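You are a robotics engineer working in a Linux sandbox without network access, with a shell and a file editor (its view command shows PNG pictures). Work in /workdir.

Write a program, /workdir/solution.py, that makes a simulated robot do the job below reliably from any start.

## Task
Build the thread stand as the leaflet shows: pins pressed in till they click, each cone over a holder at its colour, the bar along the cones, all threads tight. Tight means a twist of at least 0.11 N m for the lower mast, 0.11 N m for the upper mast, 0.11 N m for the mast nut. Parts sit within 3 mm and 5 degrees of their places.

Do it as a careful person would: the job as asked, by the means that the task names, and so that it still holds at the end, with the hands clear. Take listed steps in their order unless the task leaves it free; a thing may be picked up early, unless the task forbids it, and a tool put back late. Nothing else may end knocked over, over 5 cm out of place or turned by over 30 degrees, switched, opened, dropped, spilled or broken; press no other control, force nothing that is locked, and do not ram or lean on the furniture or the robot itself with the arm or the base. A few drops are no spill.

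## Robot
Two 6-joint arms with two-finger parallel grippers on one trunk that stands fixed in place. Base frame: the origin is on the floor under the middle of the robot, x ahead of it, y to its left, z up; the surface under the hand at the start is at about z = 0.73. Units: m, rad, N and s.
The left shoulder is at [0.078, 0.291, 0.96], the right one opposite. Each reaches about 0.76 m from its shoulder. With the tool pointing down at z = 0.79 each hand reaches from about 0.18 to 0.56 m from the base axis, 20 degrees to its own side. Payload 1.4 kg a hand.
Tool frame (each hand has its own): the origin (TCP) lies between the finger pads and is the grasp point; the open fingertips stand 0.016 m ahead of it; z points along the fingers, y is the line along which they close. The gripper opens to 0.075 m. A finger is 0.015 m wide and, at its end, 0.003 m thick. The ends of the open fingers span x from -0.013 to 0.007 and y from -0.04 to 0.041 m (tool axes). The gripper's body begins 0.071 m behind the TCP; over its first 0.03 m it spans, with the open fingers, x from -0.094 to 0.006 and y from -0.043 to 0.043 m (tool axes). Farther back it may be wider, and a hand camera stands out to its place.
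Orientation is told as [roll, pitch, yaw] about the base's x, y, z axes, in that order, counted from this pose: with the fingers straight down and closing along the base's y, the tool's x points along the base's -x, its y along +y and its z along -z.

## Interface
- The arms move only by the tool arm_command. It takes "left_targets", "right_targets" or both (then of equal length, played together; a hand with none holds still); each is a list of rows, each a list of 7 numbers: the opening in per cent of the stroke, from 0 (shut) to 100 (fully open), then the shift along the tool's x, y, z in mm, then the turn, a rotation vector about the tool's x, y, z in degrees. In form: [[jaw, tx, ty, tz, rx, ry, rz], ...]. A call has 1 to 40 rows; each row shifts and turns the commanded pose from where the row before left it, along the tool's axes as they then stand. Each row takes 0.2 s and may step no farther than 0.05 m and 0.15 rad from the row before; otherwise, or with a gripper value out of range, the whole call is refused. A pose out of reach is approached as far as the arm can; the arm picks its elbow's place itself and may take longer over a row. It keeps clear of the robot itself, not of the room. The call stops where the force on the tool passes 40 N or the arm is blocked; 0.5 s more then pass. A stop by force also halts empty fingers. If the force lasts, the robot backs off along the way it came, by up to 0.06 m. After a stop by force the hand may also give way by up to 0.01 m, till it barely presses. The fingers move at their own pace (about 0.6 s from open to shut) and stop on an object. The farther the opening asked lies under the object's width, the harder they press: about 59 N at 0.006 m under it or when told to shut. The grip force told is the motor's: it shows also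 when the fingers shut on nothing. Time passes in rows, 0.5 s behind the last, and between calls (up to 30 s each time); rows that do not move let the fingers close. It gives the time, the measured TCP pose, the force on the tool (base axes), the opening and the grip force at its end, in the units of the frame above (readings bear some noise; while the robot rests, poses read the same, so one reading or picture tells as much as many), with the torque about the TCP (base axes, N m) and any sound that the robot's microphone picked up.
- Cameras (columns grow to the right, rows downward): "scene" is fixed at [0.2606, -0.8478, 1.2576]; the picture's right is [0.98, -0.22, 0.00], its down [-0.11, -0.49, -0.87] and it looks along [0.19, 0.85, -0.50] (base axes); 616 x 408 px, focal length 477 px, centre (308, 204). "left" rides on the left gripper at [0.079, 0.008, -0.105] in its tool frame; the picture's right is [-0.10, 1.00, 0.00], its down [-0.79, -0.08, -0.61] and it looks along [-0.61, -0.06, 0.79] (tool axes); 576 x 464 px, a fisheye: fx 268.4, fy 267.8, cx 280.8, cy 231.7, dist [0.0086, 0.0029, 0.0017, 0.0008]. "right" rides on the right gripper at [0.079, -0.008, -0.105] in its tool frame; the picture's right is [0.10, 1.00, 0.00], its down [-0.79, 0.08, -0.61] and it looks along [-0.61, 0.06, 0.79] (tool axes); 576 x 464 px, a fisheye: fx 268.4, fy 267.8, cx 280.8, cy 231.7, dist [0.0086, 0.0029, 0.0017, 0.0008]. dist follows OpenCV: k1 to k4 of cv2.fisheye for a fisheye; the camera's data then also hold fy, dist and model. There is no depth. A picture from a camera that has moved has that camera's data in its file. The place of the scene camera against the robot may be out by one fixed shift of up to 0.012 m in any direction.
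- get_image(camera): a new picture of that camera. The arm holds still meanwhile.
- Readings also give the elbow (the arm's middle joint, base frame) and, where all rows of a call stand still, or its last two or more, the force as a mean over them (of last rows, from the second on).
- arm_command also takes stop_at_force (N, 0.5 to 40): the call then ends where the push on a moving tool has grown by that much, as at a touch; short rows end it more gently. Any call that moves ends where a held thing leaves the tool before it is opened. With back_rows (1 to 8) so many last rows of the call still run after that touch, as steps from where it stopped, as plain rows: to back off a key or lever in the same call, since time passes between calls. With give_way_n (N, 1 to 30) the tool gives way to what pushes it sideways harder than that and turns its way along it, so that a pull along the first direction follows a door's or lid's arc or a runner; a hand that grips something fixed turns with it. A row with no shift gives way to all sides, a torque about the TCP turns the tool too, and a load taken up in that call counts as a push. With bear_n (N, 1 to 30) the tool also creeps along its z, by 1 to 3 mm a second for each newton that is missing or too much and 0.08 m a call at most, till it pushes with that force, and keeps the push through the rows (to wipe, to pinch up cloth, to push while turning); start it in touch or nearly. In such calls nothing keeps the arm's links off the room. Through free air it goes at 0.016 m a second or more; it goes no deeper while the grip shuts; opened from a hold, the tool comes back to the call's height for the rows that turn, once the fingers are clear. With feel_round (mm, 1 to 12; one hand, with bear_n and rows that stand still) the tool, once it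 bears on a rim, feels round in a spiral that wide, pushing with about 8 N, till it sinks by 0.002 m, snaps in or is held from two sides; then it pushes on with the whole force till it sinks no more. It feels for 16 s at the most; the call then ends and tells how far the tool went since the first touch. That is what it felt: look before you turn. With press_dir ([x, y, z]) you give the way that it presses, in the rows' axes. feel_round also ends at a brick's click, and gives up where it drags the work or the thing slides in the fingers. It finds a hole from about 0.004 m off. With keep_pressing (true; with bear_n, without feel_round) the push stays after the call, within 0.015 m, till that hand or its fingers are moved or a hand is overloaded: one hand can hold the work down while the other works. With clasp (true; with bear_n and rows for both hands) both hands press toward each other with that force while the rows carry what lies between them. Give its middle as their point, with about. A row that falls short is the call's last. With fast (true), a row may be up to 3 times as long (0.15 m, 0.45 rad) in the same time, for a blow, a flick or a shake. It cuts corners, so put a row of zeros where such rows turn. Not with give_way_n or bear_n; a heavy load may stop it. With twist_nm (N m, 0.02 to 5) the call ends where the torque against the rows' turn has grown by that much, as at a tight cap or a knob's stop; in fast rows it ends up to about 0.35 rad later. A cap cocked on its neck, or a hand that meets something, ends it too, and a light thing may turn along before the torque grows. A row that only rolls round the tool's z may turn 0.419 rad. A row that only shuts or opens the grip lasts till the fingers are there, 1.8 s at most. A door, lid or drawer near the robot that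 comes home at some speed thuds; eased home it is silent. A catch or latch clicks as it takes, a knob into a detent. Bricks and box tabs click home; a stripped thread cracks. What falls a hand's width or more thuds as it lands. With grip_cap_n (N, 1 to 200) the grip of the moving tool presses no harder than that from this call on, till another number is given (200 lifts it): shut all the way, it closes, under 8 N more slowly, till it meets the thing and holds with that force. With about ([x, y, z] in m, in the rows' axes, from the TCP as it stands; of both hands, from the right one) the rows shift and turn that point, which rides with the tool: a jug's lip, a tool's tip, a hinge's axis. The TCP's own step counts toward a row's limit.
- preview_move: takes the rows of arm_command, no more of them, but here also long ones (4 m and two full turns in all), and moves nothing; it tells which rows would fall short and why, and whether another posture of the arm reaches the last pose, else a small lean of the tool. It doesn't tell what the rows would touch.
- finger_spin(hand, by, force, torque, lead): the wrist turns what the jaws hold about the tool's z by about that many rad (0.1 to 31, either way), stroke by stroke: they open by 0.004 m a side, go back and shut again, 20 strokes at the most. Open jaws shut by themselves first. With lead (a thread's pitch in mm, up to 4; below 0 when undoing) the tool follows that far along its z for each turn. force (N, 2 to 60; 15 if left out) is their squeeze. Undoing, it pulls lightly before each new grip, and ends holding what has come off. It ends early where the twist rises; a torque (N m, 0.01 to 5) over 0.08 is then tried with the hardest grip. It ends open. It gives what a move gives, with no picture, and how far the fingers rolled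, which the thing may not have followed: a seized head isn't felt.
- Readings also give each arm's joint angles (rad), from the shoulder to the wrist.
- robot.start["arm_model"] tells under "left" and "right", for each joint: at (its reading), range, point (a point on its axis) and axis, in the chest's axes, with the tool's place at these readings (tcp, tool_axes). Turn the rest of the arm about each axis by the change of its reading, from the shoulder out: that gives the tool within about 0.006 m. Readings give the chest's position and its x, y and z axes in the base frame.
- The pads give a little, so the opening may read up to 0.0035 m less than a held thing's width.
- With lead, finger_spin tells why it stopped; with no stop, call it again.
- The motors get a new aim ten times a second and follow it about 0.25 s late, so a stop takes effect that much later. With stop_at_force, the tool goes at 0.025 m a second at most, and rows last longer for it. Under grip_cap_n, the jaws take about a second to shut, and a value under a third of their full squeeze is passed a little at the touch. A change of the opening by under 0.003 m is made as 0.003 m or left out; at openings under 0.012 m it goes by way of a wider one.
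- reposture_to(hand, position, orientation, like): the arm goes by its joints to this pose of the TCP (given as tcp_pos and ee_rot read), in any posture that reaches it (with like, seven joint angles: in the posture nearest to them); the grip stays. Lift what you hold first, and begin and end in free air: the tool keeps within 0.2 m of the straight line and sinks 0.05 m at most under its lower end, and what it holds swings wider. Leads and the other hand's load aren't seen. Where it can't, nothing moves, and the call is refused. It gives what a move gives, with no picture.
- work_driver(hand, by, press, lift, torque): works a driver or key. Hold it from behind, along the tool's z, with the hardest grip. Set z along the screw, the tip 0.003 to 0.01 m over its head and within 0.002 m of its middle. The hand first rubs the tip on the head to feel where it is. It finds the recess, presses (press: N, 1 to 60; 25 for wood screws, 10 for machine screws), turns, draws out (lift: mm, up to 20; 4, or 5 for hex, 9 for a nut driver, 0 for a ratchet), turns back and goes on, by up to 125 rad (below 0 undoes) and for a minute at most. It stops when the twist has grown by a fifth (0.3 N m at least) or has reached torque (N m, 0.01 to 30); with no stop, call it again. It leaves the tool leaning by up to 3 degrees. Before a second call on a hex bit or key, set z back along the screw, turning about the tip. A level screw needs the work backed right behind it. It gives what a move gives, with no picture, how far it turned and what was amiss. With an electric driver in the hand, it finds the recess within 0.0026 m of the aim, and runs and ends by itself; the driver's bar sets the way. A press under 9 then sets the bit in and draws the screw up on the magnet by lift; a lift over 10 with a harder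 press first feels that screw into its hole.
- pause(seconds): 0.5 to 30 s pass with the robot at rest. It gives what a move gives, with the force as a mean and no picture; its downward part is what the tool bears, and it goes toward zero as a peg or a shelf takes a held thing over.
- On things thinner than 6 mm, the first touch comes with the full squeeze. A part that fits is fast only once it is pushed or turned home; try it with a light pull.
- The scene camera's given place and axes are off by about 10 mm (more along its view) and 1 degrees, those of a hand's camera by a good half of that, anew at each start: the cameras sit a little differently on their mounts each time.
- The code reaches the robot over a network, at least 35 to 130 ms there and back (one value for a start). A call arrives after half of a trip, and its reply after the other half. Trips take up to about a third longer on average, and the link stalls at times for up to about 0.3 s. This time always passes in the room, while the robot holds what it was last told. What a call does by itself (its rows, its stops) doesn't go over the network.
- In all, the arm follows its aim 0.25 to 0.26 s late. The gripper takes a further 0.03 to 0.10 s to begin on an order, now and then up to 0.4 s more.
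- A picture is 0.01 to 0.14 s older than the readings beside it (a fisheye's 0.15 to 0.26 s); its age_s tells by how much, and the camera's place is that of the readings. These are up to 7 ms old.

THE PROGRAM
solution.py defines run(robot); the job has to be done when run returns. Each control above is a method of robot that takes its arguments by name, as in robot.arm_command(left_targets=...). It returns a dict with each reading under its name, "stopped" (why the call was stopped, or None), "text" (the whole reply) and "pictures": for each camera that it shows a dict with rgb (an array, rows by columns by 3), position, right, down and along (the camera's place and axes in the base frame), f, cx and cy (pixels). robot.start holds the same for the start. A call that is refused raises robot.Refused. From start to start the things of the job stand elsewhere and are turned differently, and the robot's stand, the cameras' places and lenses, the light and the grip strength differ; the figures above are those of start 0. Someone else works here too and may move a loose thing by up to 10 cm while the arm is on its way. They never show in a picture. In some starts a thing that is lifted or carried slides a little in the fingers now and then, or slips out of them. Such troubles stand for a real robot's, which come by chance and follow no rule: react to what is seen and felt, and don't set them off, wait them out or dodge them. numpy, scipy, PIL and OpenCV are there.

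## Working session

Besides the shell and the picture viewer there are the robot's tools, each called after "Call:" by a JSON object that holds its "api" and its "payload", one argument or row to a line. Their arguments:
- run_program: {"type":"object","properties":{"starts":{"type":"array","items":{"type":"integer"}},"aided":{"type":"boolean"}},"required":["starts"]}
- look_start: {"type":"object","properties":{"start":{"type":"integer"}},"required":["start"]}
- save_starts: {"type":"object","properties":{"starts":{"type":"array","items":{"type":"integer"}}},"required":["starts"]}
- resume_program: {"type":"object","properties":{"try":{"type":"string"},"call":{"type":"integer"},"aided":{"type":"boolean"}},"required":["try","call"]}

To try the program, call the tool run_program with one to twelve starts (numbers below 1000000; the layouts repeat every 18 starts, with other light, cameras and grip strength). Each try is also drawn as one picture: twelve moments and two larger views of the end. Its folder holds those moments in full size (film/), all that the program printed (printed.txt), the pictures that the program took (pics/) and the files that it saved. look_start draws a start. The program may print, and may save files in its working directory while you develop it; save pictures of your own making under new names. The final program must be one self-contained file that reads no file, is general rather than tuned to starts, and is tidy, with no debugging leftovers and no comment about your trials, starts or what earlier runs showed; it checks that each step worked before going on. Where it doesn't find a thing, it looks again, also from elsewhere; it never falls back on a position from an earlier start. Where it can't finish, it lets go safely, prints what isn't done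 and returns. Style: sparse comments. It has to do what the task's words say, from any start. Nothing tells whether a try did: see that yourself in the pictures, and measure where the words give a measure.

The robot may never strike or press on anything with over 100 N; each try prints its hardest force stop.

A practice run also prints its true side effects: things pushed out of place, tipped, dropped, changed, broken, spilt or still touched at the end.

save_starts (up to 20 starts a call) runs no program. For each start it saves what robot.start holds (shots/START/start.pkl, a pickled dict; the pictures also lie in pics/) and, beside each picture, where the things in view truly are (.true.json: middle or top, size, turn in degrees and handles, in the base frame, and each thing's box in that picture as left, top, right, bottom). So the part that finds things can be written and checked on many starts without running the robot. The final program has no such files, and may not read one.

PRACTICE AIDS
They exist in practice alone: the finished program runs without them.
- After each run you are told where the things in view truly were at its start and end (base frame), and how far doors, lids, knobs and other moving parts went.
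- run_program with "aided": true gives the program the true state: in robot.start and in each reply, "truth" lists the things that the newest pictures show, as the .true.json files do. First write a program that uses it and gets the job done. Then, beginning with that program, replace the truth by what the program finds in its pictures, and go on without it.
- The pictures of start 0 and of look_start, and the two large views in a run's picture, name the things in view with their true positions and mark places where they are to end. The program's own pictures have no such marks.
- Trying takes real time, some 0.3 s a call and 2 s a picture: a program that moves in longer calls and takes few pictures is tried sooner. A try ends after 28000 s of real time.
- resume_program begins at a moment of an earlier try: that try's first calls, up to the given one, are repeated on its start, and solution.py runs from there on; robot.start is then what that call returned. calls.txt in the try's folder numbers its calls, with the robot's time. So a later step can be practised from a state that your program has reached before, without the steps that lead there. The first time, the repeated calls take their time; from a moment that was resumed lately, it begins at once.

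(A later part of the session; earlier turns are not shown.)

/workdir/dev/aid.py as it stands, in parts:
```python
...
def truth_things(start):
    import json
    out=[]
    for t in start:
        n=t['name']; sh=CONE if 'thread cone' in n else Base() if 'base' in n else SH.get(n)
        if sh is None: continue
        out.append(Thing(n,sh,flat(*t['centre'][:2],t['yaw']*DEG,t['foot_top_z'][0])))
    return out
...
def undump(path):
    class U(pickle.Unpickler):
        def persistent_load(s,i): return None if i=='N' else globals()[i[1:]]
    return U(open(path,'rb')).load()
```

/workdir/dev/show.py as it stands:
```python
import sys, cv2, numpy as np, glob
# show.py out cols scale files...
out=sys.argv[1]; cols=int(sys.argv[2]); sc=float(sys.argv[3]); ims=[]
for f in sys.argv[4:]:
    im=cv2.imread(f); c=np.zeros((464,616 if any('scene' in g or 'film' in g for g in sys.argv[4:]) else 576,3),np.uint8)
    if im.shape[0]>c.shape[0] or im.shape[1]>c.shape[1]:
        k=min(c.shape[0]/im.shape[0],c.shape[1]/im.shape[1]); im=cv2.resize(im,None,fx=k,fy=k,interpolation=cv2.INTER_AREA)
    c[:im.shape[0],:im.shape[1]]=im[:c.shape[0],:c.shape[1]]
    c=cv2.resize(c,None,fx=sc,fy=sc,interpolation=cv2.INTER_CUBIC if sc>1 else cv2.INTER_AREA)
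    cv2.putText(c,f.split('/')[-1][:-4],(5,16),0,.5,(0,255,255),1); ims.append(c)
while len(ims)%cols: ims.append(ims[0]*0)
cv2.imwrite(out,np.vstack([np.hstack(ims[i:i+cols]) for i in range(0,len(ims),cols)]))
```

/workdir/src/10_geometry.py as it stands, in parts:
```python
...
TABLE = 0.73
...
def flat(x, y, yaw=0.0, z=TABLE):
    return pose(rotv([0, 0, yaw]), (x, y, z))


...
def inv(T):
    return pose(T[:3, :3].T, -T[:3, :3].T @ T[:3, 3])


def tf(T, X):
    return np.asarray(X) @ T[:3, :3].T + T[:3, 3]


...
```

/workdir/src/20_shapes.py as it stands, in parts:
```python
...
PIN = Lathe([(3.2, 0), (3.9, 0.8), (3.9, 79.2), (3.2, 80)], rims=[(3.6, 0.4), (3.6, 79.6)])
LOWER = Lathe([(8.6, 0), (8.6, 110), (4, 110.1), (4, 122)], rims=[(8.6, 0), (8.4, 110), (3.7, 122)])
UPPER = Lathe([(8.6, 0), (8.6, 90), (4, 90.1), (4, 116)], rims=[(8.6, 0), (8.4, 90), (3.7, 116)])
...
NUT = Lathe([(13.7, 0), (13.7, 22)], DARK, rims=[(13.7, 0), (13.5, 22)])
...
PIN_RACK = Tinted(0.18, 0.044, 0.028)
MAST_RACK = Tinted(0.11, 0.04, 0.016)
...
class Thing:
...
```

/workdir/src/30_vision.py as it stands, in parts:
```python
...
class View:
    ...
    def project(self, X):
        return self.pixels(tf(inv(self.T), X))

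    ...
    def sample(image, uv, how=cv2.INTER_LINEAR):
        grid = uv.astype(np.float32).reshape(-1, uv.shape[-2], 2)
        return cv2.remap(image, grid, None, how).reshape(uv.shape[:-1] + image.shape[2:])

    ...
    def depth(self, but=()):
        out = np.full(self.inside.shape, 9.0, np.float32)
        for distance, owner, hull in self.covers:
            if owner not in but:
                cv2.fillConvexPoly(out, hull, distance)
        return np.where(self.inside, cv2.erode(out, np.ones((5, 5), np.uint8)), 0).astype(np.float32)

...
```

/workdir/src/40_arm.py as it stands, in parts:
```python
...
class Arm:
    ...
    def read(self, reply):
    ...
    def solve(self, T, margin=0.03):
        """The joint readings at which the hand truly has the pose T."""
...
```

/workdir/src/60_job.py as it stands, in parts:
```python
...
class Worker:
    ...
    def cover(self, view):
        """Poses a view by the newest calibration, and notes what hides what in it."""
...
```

Call:
{"api": "run_program", "payload": {
  "starts": [19,20,21,22,25,26,29,35],
  "aided": true
}}

```text
start 19: the program ran to its end; ended at 68 s after 48 calls; force stops 0; side effects: none; picture: runs/026_start19/film.png
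truly, at the start (base frame, m): cone stand base middle [0.573, -0.108, 0.749], turned -111.0 degrees; cone holder middle [0.427, 0.403, 0.748], turned -145.0 degrees; brown thread cone middle [0.496, -0.491, 0.785], turned 34.0 degrees; cone holder middle [0.352, 0.305, 0.748], turned 179.0 degrees; blue thread cone middle [0.336, -0.23, 0.785], turned -135.0 degrees; cone holder middle [0.386, 0.181, 0.748], turned -84.0 degrees; black thread cone middle [0.43, -0.385, 0.785], turned 168.0 degrees; cone holder middle [0.366, 0.099, 0.748], turned 7.0 degrees; red thread cone middle [0.331, -0.43, 0.785], turned -6.0 degrees; thread guide bar middle [0.415, -0.163, 0.736], turned -87.0 degrees; spool pin middle [0.465, 0.307, 0.776], turned -5.0 degrees; spool pin middle [0.461, 0.263, 0.776], turned -5.0 degrees; spool pin middle [0.457, 0.219, 0.776], turned -5.0 degrees; spool pin middle [0.453, 0.175, 0.776], turned -5.0 degrees; lower mast middle [0.667, 0.216, 0.807], turned 14.0 degrees; upper mast middle [0.681, 0.157, 0.804], turned 14.0 degrees
truly, at the end (base frame, m): cone stand base middle [0.573, -0.108, 0.749], turned -111.0 degrees; cone holder middle [0.427, 0.403, 0.748], turned -145.0 degrees; brown thread cone middle [0.496, -0.491, 0.785], turned 34.0 degrees; cone holder middle [0.352, 0.305, 0.748], turned 179.0 degrees; blue thread cone middle [0.336, -0.23, 0.785], turned -135.0 degrees; cone holder middle [0.386, 0.181, 0.748], turned -84.0 degrees; black thread cone middle [0.43, -0.385, 0.785], turned 168.0 degrees; cone holder middle [0.366, 0.099, 0.748], turned 7.0 degrees; red thread cone middle [0.331, -0.43, 0.785], turned -6.0 degrees; thread guide bar middle [0.415, -0.163, 0.736], turned -87.0 degrees; spool pin middle [0.465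, 0.307, 0.776], turned -5.0 degrees; spool pin middle [0.461, 0.263, 0.776], turned -5.0 degrees; spool pin middle [0.457, 0.219, 0.776], turned -5.0 degrees; spool pin middle [0.453, 0.175, 0.776], turned -5.0 degrees; lower mast middle [0.667, 0.216, 0.807], turned 14.0 degrees; upper mast middle [0.681, 0.157, 0.804], turned 14.0 degrees
8 14 14 [0.33 0.41 0.85 1.3  0.35 1.09 0.18 0.21 1.07 0.49 0.43 0.92 1.4  0.29] [-1.71  3.62  0.    0.    0.   -0.72] ['black thread cone', 'blue thread cone', 'brown thread cone', 'cone holder', 'cone stand base', 'lower mast', 'red thread cone', 'spool pin', 'thread guide bar', 'upper mast']

start 20: the program ran to its end; ended at 74 s after 48 calls; force stops 0; side effects: none; picture: runs/026_start20/film.png
truly, at the start (base frame, m): cone stand base middle [0.583, -0.115, 0.749], turned 97.0 degrees; cone holder middle [0.364, 0.329, 0.748], turned 73.0 degrees; brown thread cone middle [0.568, -0.435, 0.785], turned -45.0 degrees; cone holder middle [0.382, 0.165, 0.748], turned -92.0 degrees; blue thread cone middle [0.336, -0.373, 0.785], turned 105.0 degrees; cone holder middle [0.405, 0.091, 0.748], turned -89.0 degrees; black thread cone middle [0.428, -0.357, 0.785], turned -80.0 degrees; cone holder middle [0.309, 0.08, 0.748], turned 174.0 degrees; red thread cone middle [0.43, -0.547, 0.785], turned 55.0 degrees; thread guide bar middle [0.44, -0.135, 0.736], turned -87.0 degrees; spool pin middle [0.452, 0.296, 0.776], turned 8.0 degrees; spool pin middle [0.458, 0.252, 0.776], turned 8.0 degrees; spool pin middle [0.464, 0.208, 0.776], turned 8.0 degrees; spool pin middle [0.47, 0.165, 0.776], turned 8.0 degrees; lower mast middle [0.622, 0.238, 0.807], turned 1.0 degrees; upper mast middle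 [0.623, 0.178, 0.804], turned 1.0 degrees
truly, at the end (base frame, m): cone stand base middle [0.583, -0.115, 0.749], turned 97.0 degrees; cone holder middle [0.364, 0.329, 0.748], turned 73.0 degrees; brown thread cone middle [0.568, -0.435, 0.785], turned -45.0 degrees; cone holder middle [0.382, 0.165, 0.748], turned -92.0 degrees; blue thread cone middle [0.336, -0.373, 0.785], turned 105.0 degrees; cone holder middle [0.405, 0.091, 0.748], turned -89.0 degrees; black thread cone middle [0.428, -0.357, 0.785], turned -80.0 degrees; cone holder middle [0.309, 0.08, 0.748], turned 174.0 degrees; red thread cone middle [0.43, -0.547, 0.785], turned 55.0 degrees; thread guide bar middle [0.44, -0.135, 0.736], turned -87.0 degrees; spool pin middle [0.452, 0.296, 0.776], turned 8.0 degrees; spool pin middle [0.458, 0.252, 0.776], turned 8.0 degrees; spool pin middle [0.464, 0.208, 0.776], turned 8.0 degrees; spool pin middle [0.47, 0.165, 0.776], turned 8.0 degrees; lower mast middle [0.622, 0.238, 0.807], turned 1.0 degrees; upper mast middle [0.623, 0.178, 0.804], turned 1.0 degrees
8 14 14 [0.81 0.39 0.26 0.94 0.6  0.3  0.98 1.93 1.68 1.8  0.52 1.52 1.21 0.93] [ 0.68 -4.01  0.    0.    0.    0.06] ['black thread cone', 'blue thread cone', 'brown thread cone', 'cone holder', 'cone stand base', 'lower mast', 'red thread cone', 'spool pin', 'thread guide bar', 'upper mast']

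start 21: the program ran to its end; ended at 71 s after 48 calls; force stops 0; side effects: none; picture: runs/026_start21/film.png
truly, at the start (base frame, m): cone stand base middle [0.567, -0.02, 0.749], turned -85.0 degrees; cone holder middle [0.399, 0.48, 0.748], turned -141.0 degrees; brown thread cone middle [0.56, -0.33, 0.785], turned 0.0 degrees; cone holder middle [0.334, 0.381, 0.748], turned 118.0 degrees; blue thread cone middle [0.337, -0.26, 0.785], turned 119.0 degrees; cone holder middle [0.325, 0.203, 0.748], turned -94.0 degrees; black thread cone middle [0.482, -0.276, 0.785], turned -84.0 degrees; cone holder middle [0.343, 0.081, 0.748], turned 145.0 degrees; red thread cone middle [0.376, -0.365, 0.785], turned -7.0 degrees; thread guide bar middle [0.432, 0.005, 0.736], turned -81.0 degrees; spool pin middle [0.425, 0.353, 0.776], turned -1.0 degrees; spool pin middle [0.424, 0.309, 0.776], turned -1.0 degrees; spool pin middle [0.423, 0.265, 0.776], turned -1.0 degrees; spool pin middle [0.422, 0.221, 0.776], turned -1.0 degrees; lower mast middle [0.565, 0.296, 0.807], turned 5.0 degrees; upper mast middle [0.57, 0.237, 0.804], turned 5.0 degrees
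truly, at the end (base frame, m): cone stand base middle [0.567, -0.02, 0.749], turned -85.0 degrees; cone holder middle [0.399, 0.48, 0.748], turned -141.0 degrees; brown thread cone middle [0.56, -0.33, 0.785], turned 0.0 degrees; cone holder middle [0.334, 0.381, 0.748], turned 118.0 degrees; blue thread cone middle [0.337, -0.26, 0.785], turned 119.0 degrees; cone holder middle [0.325, 0.203, 0.748], turned -94.0 degrees; black thread cone middle [0.482, -0.276, 0.785], turned -84.0 degrees; cone holder middle [0.343, 0.081, 0.748], turned 145.0 degrees; red thread cone middle [0.376, -0.365, 0.785], turned -7.0 degrees; thread guide bar middle [0.432, 0.005, 0.736], turned -81.0 degrees; spool pin middle [0.425, 0.353, 0.776], turned -1.0 degrees; spool pin middle [0.424, 0.309, 0.776], turned -1.0 degrees; spool pin middle [0.423, 0.265, 0.776], turned -1.0 degrees; spool pin middle [0.422, 0.221, 0.776], turned -1.0 degrees; lower mast middle [0.565, 0.296, 0.807], turned 5.0 degrees; upper mast middle [0.57, 0.237, 0.804], turned 5.0 degrees
8 14 13 [2.37 1.21 1.97 2.14 1.24 0.94 0.48 0.98 0.5  0.83 1.35 1.39 0.15] [-0.09  8.37  0.    0.    0.    0.31] ['black thread cone', 'blue thread cone', 'brown thread cone', 'cone holder', 'cone stand base', 'lower mast', 'mast nut', 'red thread cone', 'spool pin', 'thread guide bar', 'upper mast']

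start 22: the program ran to its end; ended at 66 s after 48 calls; force stops 0; side effects: none; picture: runs/026_start22/film.png
truly, at the start (base frame, m): cone stand base middle [0.636, -0.1, 0.749], turned 73.0 degrees; cone holder middle [0.472, 0.358, 0.748], turned -87.0 degrees; brown thread cone middle [0.67, -0.438, 0.785], turned 124.0 degrees; cone holder middle [0.396, 0.235, 0.748], turned -87.0 degrees; blue thread cone middle [0.398, -0.308, 0.785], turned 36.0 degrees; cone holder middle [0.394, 0.062, 0.748], turned 10.0 degrees; black thread cone middle [0.54, -0.393, 0.785], turned -98.0 degrees; cone holder middle [0.379, -0.142, 0.748], turned 155.0 degrees; red thread cone middle [0.381, -0.417, 0.785], turned -107.0 degrees; thread guide bar middle [0.482, -0.136, 0.736], turned -85.0 degrees; spool pin middle [0.475, 0.221, 0.776], turned 4.0 degrees; spool pin middle [0.478, 0.177, 0.776], turned 4.0 degrees; spool pin middle [0.481, 0.133, 0.776], turned 4.0 degrees; spool pin middle [0.483, 0.089, 0.776], turned 4.0 degrees; lower mast middle [0.641, 0.284, 0.807], turned 16.0 degrees; upper mast middle [0.658, 0.226, 0.804], turned 16.0 degrees
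truly, at the end (base frame, m): cone stand base middle [0.636, -0.1, 0.749], turned 73.0 degrees; cone holder middle [0.472, 0.358, 0.748], turned -87.0 degrees; brown thread cone middle [0.67, -0.438, 0.785], turned 124.0 degrees; cone holder middle [0.396, 0.235, 0.748], turned -87.0 degrees; blue thread cone middle [0.398, -0.308, 0.785], turned 36.0 degrees; cone holder middle [0.394, 0.062, 0.748], turned 10.0 degrees; black thread cone middle [0.54, -0.393, 0.785], turned -98.0 degrees; cone holder middle [0.379, -0.142, 0.748], turned 155.0 degrees; red thread cone middle [0.381, -0.417, 0.785], turned -107.0 degrees; thread guide bar middle [0.482, -0.136, 0.736], turned -85.0 degrees; spool pin middle [0.475, 0.221, 0.776], turned 4.0 degrees; spool pin middle [0.478, 0.177, 0.776], turned 4.0 degrees; spool pin middle [0.481, 0.133, 0.776], turned 4.0 degrees; spool pin middle [0.483, 0.089, 0.776], turned 4.0 degrees; lower mast middle [0.641, 0.284, 0.807], turned 16.0 degrees; upper mast middle [0.658, 0.226, 0.804], turned 16.0 degrees
8 14 14 [1.48 0.7  0.77 1.05 0.27 1.26 0.38 0.25 1.44 0.5  0.45 1.2  1.03 1.04] [-6.74  0.04  0.    0.    0.   -0.98] ['black thread cone', 'blue thread cone', 'brown thread cone', 'cone holder', 'cone stand base', 'lower mast', 'red thread cone', 'spool pin', 'thread guide bar', 'upper mast']

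start 25: the program ran to its end; ended at 72 s after 48 calls; force stops 0; side effects: none; picture: runs/026_start25/film.png
truly, at the start (base frame, m): cone stand base middle [0.499, 0.046, 0.749], turned 73.0 degrees; cone holder middle [0.258, 0.542, 0.748], turned 57.0 degrees; brown thread cone middle [0.381, -0.371, 0.785], turned 13.0 degrees; cone holder middle [0.219, 0.373, 0.748], turned 176.0 degrees; blue thread cone middle [0.232, -0.232, 0.785], turned -157.0 degrees; cone holder middle [0.22, 0.246, 0.748], turned 67.0 degrees; black thread cone middle [0.482, -0.239, 0.785], turned -35.0 degrees; cone holder middle [0.244, 0.16, 0.748], turned 22.0 degrees; red thread cone middle [0.219, -0.387, 0.785], turned -118.0 degrees; thread guide bar middle [0.341, -0.014, 0.736], turned -91.0 degrees; spool pin middle [0.308, 0.412, 0.776], turned -5.0 degrees; spool pin middle [0.304, 0.368, 0.776], turned -5.0 degrees; spool pin middle [0.3, 0.324, 0.776], turned -5.0 degrees; spool pin middle [0.295, 0.281, 0.776], turned -5.0 degrees; lower mast middle [0.437, 0.441, 0.807], turned -32.0 degrees; upper mast middle [0.405, 0.39, 0.804], turned -32.0 degrees
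truly, at the end (base frame, m): cone stand base middle [0.499, 0.046, 0.749], turned 73.0 degrees; cone holder middle [0.258, 0.542, 0.748], turned 57.0 degrees; brown thread cone middle [0.381, -0.371, 0.785], turned 13.0 degrees; cone holder middle [0.219, 0.373, 0.748], turned 176.0 degrees; blue thread cone middle [0.232, -0.232, 0.785], turned -157.0 degrees; cone holder middle [0.22, 0.246, 0.748], turned 67.0 degrees; black thread cone middle [0.482, -0.239, 0.785], turned -35.0 degrees; cone holder middle [0.244, 0.16, 0.748], turned 22.0 degrees; red thread cone middle [0.219, -0.387, 0.785], turned -118.0 degrees; thread guide bar middle [0.341, -0.014, 0.736], turned -91.0 degrees; spool pin middle [0.308, 0.412, 0.776], turned -5.0 degrees; spool pin middle [0.304, 0.368, 0.776], turned -5.0 degrees; spool pin middle [0.3, 0.324, 0.776], turned -5.0 degrees; spool pin middle [0.295, 0.281, 0.776], turned -5.0 degrees; lower mast middle [0.437, 0.441, 0.807], turned -32.0 degrees; upper mast middle [0.405, 0.39, 0.804], turned -32.0 degrees
8 14 12 [2.08 0.75 1.64 1.94 0.63 2.19 2.02 0.86 1.81 1.87 1.23 0.95] [ 3.77 10.47  0.    0.    0.    1.09] ['black thread cone', 'blue thread cone', 'brown thread cone', 'cone holder', 'cone stand base', 'lower mast', 'mast nut', 'pin block', 'red thread cone', 'spool pin', 'thread guide bar', 'upper mast']

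start 26: the program ran to its end; ended at 68 s after 48 calls; force stops 0; side effects: none; picture: runs/026_start26/film.png
truly, at the start (base frame, m): cone stand base middle [0.575, -0.048, 0.749], turned -68.0 degrees; cone holder middle [0.317, 0.346, 0.748], turned 26.0 degrees; brown thread cone middle [0.454, -0.452, 0.785], turned 118.0 degrees; cone holder middle [0.332, 0.274, 0.748], turned -77.0 degrees; blue thread cone middle [0.336, -0.221, 0.785], turned -3.0 degrees; cone holder middle [0.337, 0.162, 0.748], turned 8.0 degrees; black thread cone middle [0.516, -0.315, 0.785], turned 175.0 degrees; cone holder middle [0.327, 0.039, 0.748], turned 86.0 degrees; red thread cone middle [0.336, -0.467, 0.785], turned -17.0 degrees; thread guide bar middle [0.418, -0.126, 0.736], turned -92.0 degrees; spool pin middle [0.415, 0.33, 0.776], turned 10.0 degrees; spool pin middle [0.423, 0.286, 0.776], turned 10.0 degrees; spool pin middle [0.43, 0.243, 0.776], turned 10.0 degrees; spool pin middle [0.438, 0.199, 0.776], turned 10.0 degrees; lower mast middle [0.628, 0.285, 0.807], turned -31.0 degrees; upper mast middle [0.597, 0.233, 0.804], turned -31.0 degrees
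truly, at the end (base frame, m): cone stand base middle [0.575, -0.048, 0.749], turned -68.0 degrees; cone holder middle [0.317, 0.346, 0.748], turned 26.0 degrees; brown thread cone middle [0.454, -0.452, 0.785], turned 118.0 degrees; cone holder middle [0.332, 0.274, 0.748], turned -77.0 degrees; blue thread cone middle [0.336, -0.221, 0.785], turned -3.0 degrees; cone holder middle [0.337, 0.162, 0.748], turned 8.0 degrees; black thread cone middle [0.516, -0.315, 0.785], turned 175.0 degrees; cone holder middle [0.327, 0.039, 0.748], turned 86.0 degrees; red thread cone middle [0.336, -0.467, 0.785], turned -17.0 degrees; thread guide bar middle [0.418, -0.126, 0.736], turned -92.0 degrees; spool pin middle [0.415, 0.33, 0.776], turned 10.0 degrees; spool pin middle [0.423, 0.286, 0.776], turned 10.0 degrees; spool pin middle [0.43, 0.243, 0.776], turned 10.0 degrees; spool pin middle [0.438, 0.199, 0.776], turned 10.0 degrees; lower mast middle [0.628, 0.285, 0.807], turned -31.0 degrees; upper mast middle [0.597, 0.233, 0.804], turned -31.0 degrees
8 14 14 [1.51 0.47 0.47 0.93 0.86 1.03 5.14 0.5  0.76 2.24 1.9  1.04 0.78 1.05] [-3.78 -5.59  0.    0.    0.   -0.29] ['black thread cone', 'blue thread cone', 'brown thread cone', 'cone holder', 'cone stand base', 'lower mast', 'mast nut', 'red thread cone', 'spool pin', 'thread guide bar', 'upper mast']

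start 29: the program ran to its end; ended at 69 s after 48 calls; force stops 0; side effects: none; picture: runs/026_start29/film.png
truly, at the start (base frame, m): cone stand base middle [0.653, -0.156, 0.749], turned 97.0 degrees; cone holder middle [0.476, 0.373, 0.748], turned 99.0 degrees; brown thread cone middle [0.587, -0.513, 0.785], turned -13.0 degrees; cone holder middle [0.371, 0.23, 0.748], turned -66.0 degrees; blue thread cone middle [0.385, -0.272, 0.785], turned -179.0 degrees; cone holder middle [0.346, 0.129, 0.748], turned -4.0 degrees; black thread cone middle [0.437, -0.36, 0.785], turned -130.0 degrees; cone holder middle [0.479, 0.043, 0.748], turned -180.0 degrees; red thread cone middle [0.426, -0.501, 0.785], turned 125.0 degrees; thread guide bar middle [0.541, -0.091, 0.736], turned -93.0 degrees; spool pin middle [0.451, 0.278, 0.776], turned 35.0 degrees; spool pin middle [0.476, 0.241, 0.776], turned 35.0 degrees; spool pin middle [0.501, 0.205, 0.776], turned 35.0 degrees; spool pin middle [0.527, 0.169, 0.776], turned 35.0 degrees; lower mast middle [0.703, 0.264, 0.807], turned 5.0 degrees; upper mast middle [0.709, 0.204, 0.804], turned 5.0 degrees
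truly, at the end (base frame, m): cone stand base middle [0.653, -0.156, 0.749], turned 97.0 degrees; cone holder middle [0.476, 0.373, 0.748], turned 99.0 degrees; brown thread cone middle [0.587, -0.513, 0.785], turned -13.0 degrees; cone holder middle [0.371, 0.23, 0.748], turned -66.0 degrees; blue thread cone middle [0.385, -0.272, 0.785], turned -179.0 degrees; cone holder middle [0.346, 0.129, 0.748], turned -4.0 degrees; black thread cone middle [0.437, -0.36, 0.785], turned -130.0 degrees; cone holder middle [0.479, 0.043, 0.748], turned -180.0 degrees; red thread cone middle [0.426, -0.501, 0.785], turned 125.0 degrees; thread guide bar middle [0.541, -0.091, 0.736], turned -93.0 degrees; spool pin middle [0.451, 0.278, 0.776], turned 35.0 degrees; spool pin middle [0.476, 0.241, 0.776], turned 35.0 degrees; spool pin middle [0.501, 0.205, 0.776], turned 35.0 degrees; spool pin middle [0.527, 0.169, 0.776], turned 35.0 degrees; lower mast middle [0.703, 0.264, 0.807], turned 5.0 degrees; upper mast middle [0.709, 0.204, 0.804], turned 5.0 degrees
8 14 14 [1.7  0.82 1.99 1.24 3.07 1.55 2.2  0.8  0.48 1.09 0.74 1.59 0.44 0.24] [-11.91   2.8    0.     0.     0.    -0.65] ['black thread cone', 'blue thread cone', 'brown thread cone', 'cone holder', 'cone stand base', 'lower mast', 'red thread cone', 'spool pin', 'thread guide bar', 'upper mast']

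start 35: the program ran to its end; ended at 72 s after 48 calls; force stops 0; side effects: none; picture: runs/026_start35/film.png
truly, at the start (base frame, m): cone stand base middle [0.548, -0.019, 0.749], turned -88.0 degrees; cone holder middle [0.394, 0.377, 0.748], turned 52.0 degrees; brown thread cone middle [0.509, -0.409, 0.785], turned 96.0 degrees; cone holder middle [0.321, 0.255, 0.748], turned -73.0 degrees; blue thread cone middle [0.394, -0.309, 0.785], turned -55.0 degrees; cone holder middle [0.343, 0.144, 0.748], turned 63.0 degrees; black thread cone middle [0.589, -0.299, 0.785], turned 112.0 degrees; cone holder middle [0.332, 0.045, 0.748], turned 104.0 degrees; red thread cone middle [0.403, -0.468, 0.785], turned 135.0 degrees; thread guide bar middle [0.434, -0.07, 0.736], turned -96.0 degrees; spool pin middle [0.424, 0.293, 0.776], turned 8.0 degrees; spool pin middle [0.431, 0.25, 0.776], turned 8.0 degrees; spool pin middle [0.437, 0.206, 0.776], turned 8.0 degrees; spool pin middle [0.444, 0.163, 0.776], turned 8.0 degrees; lower mast middle [0.679, 0.285, 0.807], turned -19.0 degrees; upper mast middle [0.66, 0.228, 0.804], turned -19.0 degrees
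truly, at the end (base frame, m): cone stand base middle [0.548, -0.019, 0.749], turned -88.0 degrees; cone holder middle [0.394, 0.377, 0.748], turned 52.0 degrees; brown thread cone middle [0.509, -0.409, 0.785], turned 96.0 degrees; cone holder middle [0.321, 0.255, 0.748], turned -73.0 degrees; blue thread cone middle [0.394, -0.309, 0.785], turned -55.0 degrees; cone holder middle [0.343, 0.144, 0.748], turned 63.0 degrees; black thread cone middle [0.589, -0.299, 0.785], turned 112.0 degrees; cone holder middle [0.332, 0.045, 0.748], turned 104.0 degrees; red thread cone middle [0.403, -0.468, 0.785], turned 135.0 degrees; thread guide bar middle [0.434, -0.07, 0.736], turned -96.0 degrees; spool pin middle [0.424, 0.293, 0.776], turned 8.0 degrees; spool pin middle [0.431, 0.25, 0.776], turned 8.0 degrees; spool pin middle [0.437, 0.206, 0.776], turned 8.0 degrees; spool pin middle [0.444, 0.163, 0.776], turned 8.0 degrees; lower mast middle [0.679, 0.285, 0.807], turned -19.0 degrees; upper mast middle [0.66, 0.228, 0.804], turned -19.0 degrees
8 14 14 [1.47 0.48 0.77 0.6  0.52 0.48 0.38 0.46 1.44 0.47 1.92 1.22 0.97 0.34] [ 8.98  6.2   0.    0.    0.   -0.74] ['black thread cone', 'blue thread cone', 'brown thread cone', 'cone holder', 'cone stand base', 'lower mast', 'red thread cone', 'spool pin', 'thread guide bar', 'upper mast']
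```

```bash
cd /workdir
python3 dev/show.py /tmp/a.png 4 0.85 $(ls runs/026_start29/pics/*.png | grep -v "/000_" | head -12)
```

```text
(no output)
```

View /tmp/a.png

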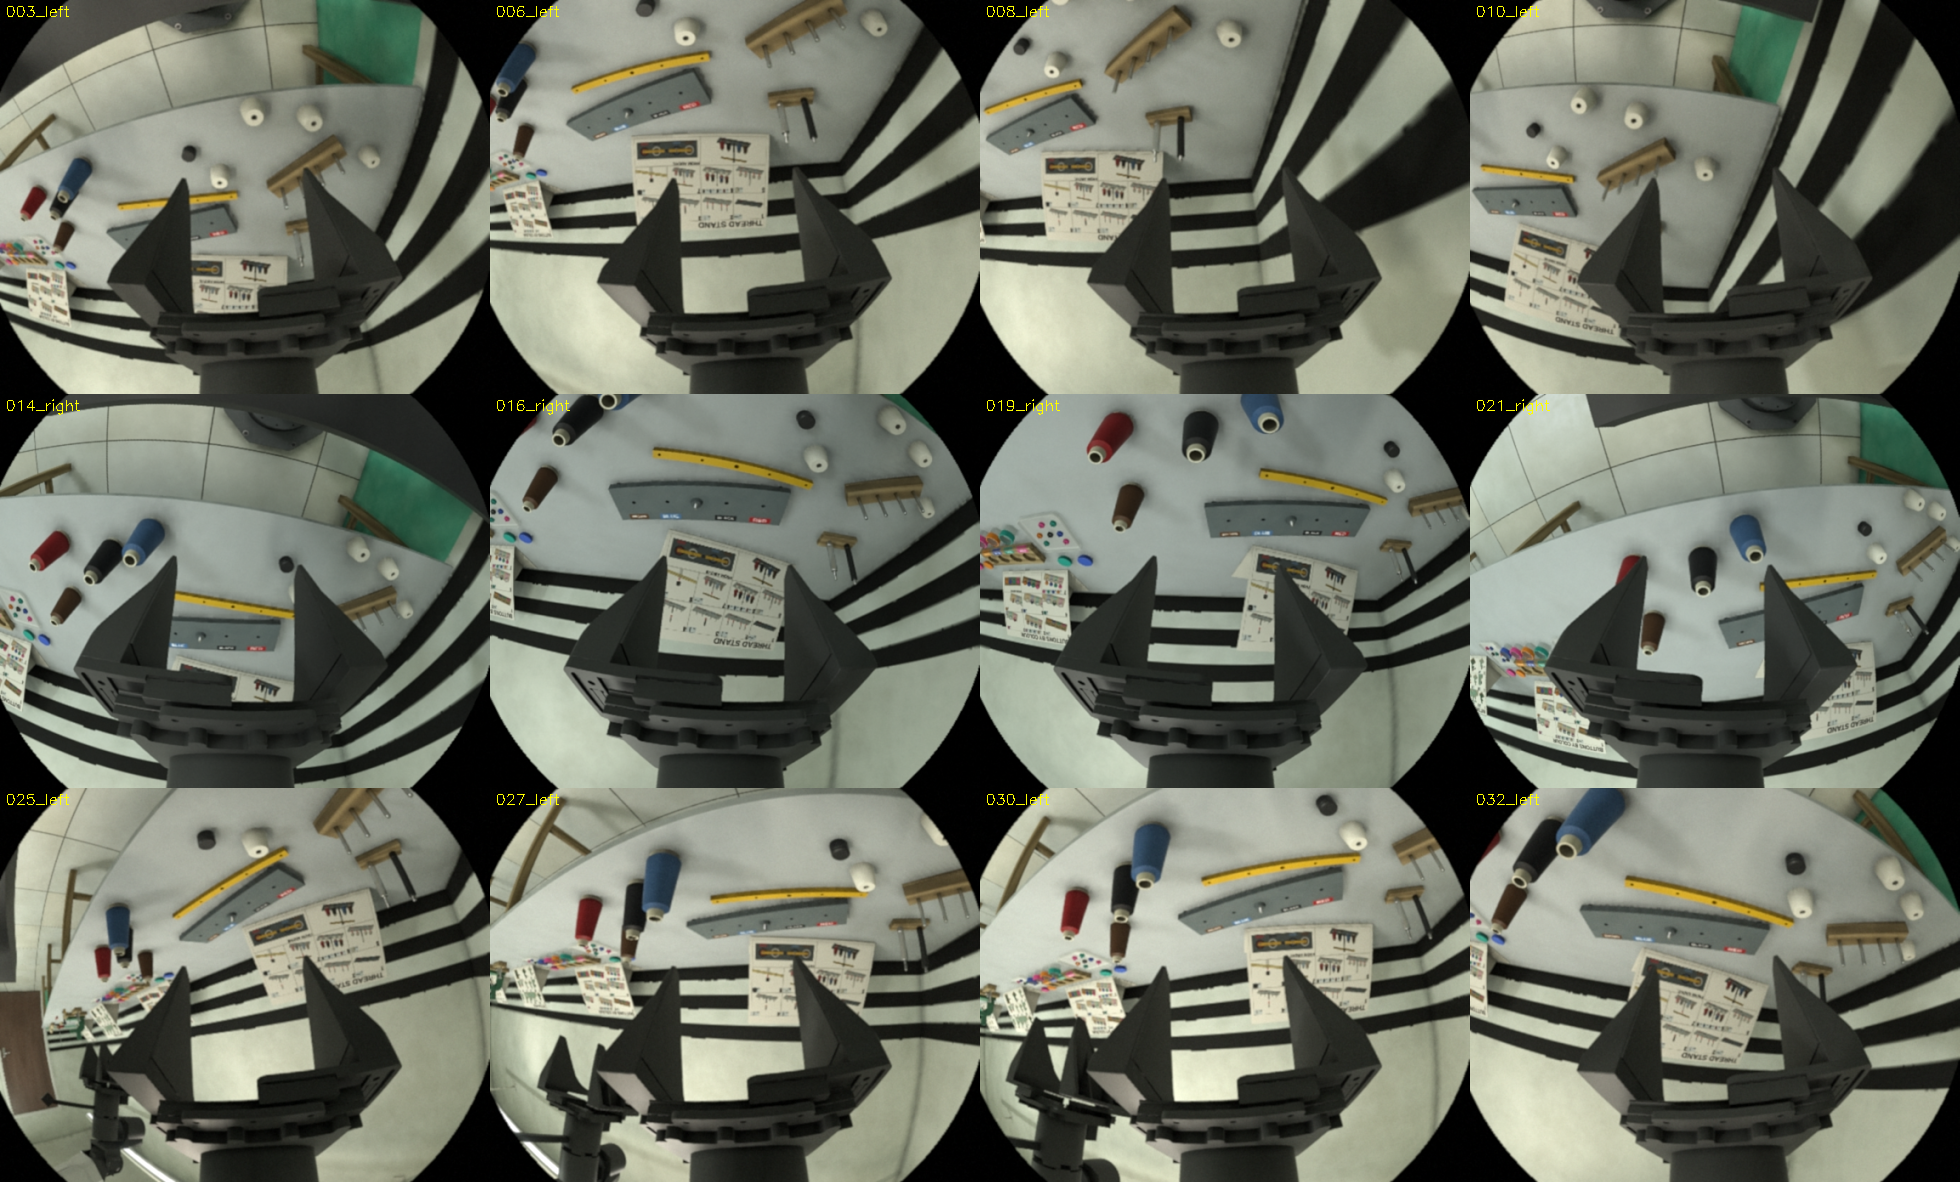

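```bash
cd /workdir; cat > dev/off.py <<'EOF'
import glob,sys,time
for p in sorted(glob.glob('/workdir/src/*.py'))+['/workdir/dev/aid.py']: exec(compile(open(p).read(),p,'exec'))
SETS=sorted(glob.glob('/workdir/runs/0*/data.pk'))
def revive(v):
    rows, cols = np.indices(v.rgb.shape[:2])
    v.inside = np.hypot(cols - v.c[0], rows - v.c[1]) < 280
    v.inside[:3] = v.inside[-3:] = v.inside[:, :3] = v.inside[:, -3:] = False
    gain = 170 / max(np.percentile(v.rgb[v.inside], 90), 30)
    v.img = cv2.GaussianBlur(v.rgb.astype(np.float32) * np.float32(gain), (0, 0), 0.6); v.slopes={}; v.tints=None
def load(path):
    d=undump(path); w=d['w']; w.things=[]; G=w.base.T@inv(d['B0'])
    for v in d['sv']+d['cv']: revive(v); w.cover(v)
    T=truth_things(d['truth'])
    for t in d['truth']:
        if t['name']=='mast nut': T.append(Thing('mast nut',NUT,flat(*t['centre'][:2])))
    P=np.array([t.p for t in T if t.shape is PIN]); e=P[P[:,1].argmax()]-P[P[:,1].argmin()]
    T.append(Thing('pin rack',PIN_RACK,flat(*P.mean(0)[:2],math.atan2(e[1],e[0]))))
    P=np.array([t.p for t in T if t.shape in(LOWER,UPPER)]); e=P[1]-P[0]
    T.append(Thing('mast rack',MAST_RACK,flat(*P.mean(0)[:2],math.atan2(e[1],e[0]))))
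    for t in T: t.T=G@t.T
    d['things']=T; return d
EOF
cat > dev/t22.py <<'EOF'
exec(open('/workdir/dev/off.py').read())
def tint(v):
    grid=np.mgrid[.3:.68:.01,-.45:.45:.01].reshape(2,-1).T; uv=v.project(np.c_[grid,np.full(len(grid),TABLE)])
    ok=v.sample(v.depth(),uv,cv2.INTER_NEAREST)>1
    L=np.log(v.img+4); F=np.dstack([L.mean(-1),L[...,0]-L[...,2],L[...,1]-(L[...,0]+L[...,2])/2])
    S=v.sample(F,uv)[ok]; uv=uv[ok]
    def basis(uv):
        u,w=np.moveaxis((uv-v.c)/280,-1,0); return np.stack([u*0+1,u,w,u*u+w*w],-1)
    A=basis(uv); co=np.zeros((4,3)); co[0]=np.median(S,0)
    for s in(3,2,1.5,1):
        wt=1/(1+(((S-A@co)/(np.array([.1,.03,.02])*s))**2).sum(1))**2
        co=np.linalg.solve(A.T@(A*wt[:,None])+np.diag([0,3,3,3]),A.T@(S*wt[:,None]))
    return F-basis(np.moveaxis(np.indices(F.shape[:2])[::-1],0,-1))@co,(S-A@co)[wt>.05]
from collections import defaultdict
R=defaultdict(list)
for f in SETS:
    d=load(f)
    for k,v in enumerate(d['sv']):
        F,tb=tint(v); F=F.astype(np.float32); R['table']+=list(tb[::20]); d['w'].things=d['things']; d['w'].cover(v)
        if f==SETS[-2]: cv2.imwrite(f'/tmp/t{k}.png',np.clip(128+F*[120,500,500],0,255).astype(np.uint8)[...,[1,0,2]][...,::-1])
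        for t in d['things']:
            sh=t.shape
            P=np.array([(0,0,sh.height*s) for s in(.3,.45,.6)]) if isinstance(sh,Lathe) else np.array([(sh.x*s,0,sh.height*.6) for s in(-.75,-.1,.7)])
            X=tf(t.T,P); uv=v.project(X); ok=v.sample(v.depth([t]),uv,cv2.INTER_NEAREST)>norm(X-v.T[:3,3],axis=1)
            R[t.name]+=list(v.sample(F,uv)[ok])
for k,x in R.items():
    x=np.array(x); print('%-18s'%k,len(x),*[np.percentile(x[:,j],[5,25,50,75,95]) for j in range(3)])
EOF
python3 dev/t22.py;  python3 dev/show.py /tmp/a.png 4 0.7 /tmp/t[0-7].png
```

```text
table              6436 [-0.13 -0.04  0.01  0.04  0.09] [-0.01 -0.01  0.    0.01  0.02] [-0.01 -0.   -0.    0.    0.01]
cone stand base    211 [-0.93 -0.51 -0.44 -0.4  -0.32] [-0.1  -0.08 -0.07 -0.06 -0.04] [0.01 0.02 0.02 0.03 0.04]
cone holder        541 [-0.33  0.17  0.26  0.31  0.38] [0.07 0.08 0.09 0.1  0.12] [-0.    0.    0.01  0.01  0.03]
brown thread cone  156 [-1.74 -1.64 -1.56 -1.46 -1.33] [0.51 0.57 0.59 0.63 0.69] [-0.04 -0.02 -0.01 -0.    0.01]
blue thread cone   114 [-1.41 -1.28 -1.09 -0.73 -0.51] [-0.68 -0.65 -0.62 -0.59 -0.44] [-0.02 -0.    0.01  0.03  0.04]
black thread cone  179 [-2.06 -1.97 -1.89 -1.76 -1.62] [-0.09 -0.05 -0.02  0.01  0.06] [-0.04 -0.02 -0.    0.01  0.03]
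red thread cone    105 [-1.82 -1.63 -1.57 -1.45 -1.12] [0.9  1.   1.06 1.09 1.16] [-0.64 -0.59 -0.57 -0.54 -0.5 ]
thread guide bar   202 [-0.38 -0.33 -0.26 -0.2  -0.14] [0.99 1.12 1.27 1.45 1.59] [0.29 0.35 0.41 0.49 0.56]
spool pin          678 [-1.08 -0.84 -0.64 -0.47 -0.27] [0.06 0.21 0.34 0.47 0.57] [0.01 0.02 0.04 0.07 0.1 ]
lower mast         160 [-1.5  -1.41 -1.33 -1.25 -1.14] [-0.05 -0.01  0.    0.02  0.06] [-0.02 -0.    0.01  0.02  0.04]
upper mast         159 [-0.3  -0.24 -0.2  -0.16 -0.11] [-0.01  0.    0.02  0.04  0.07] [-0.    0.    0.01  0.01  0.02]
pin rack           54 [-0.69 -0.58 -0.44 -0.34 -0.27] [0.44 0.46 0.46 0.47 0.49] [0.05 0.06 0.07 0.07 0.08]
mast rack          49 [-0.54 -0.46 -0.4  -0.36 -0.28] [0.44 0.45 0.46 0.47 0.49] [0.06 0.07 0.07 0.07 0.08]
mast nut           39 [-1.16 -1.09 -0.87 -0.73 -0.63] [0.   0.01 0.03 0.04 0.05] [-0.03 -0.02 -0.01 -0.    0.01]
```

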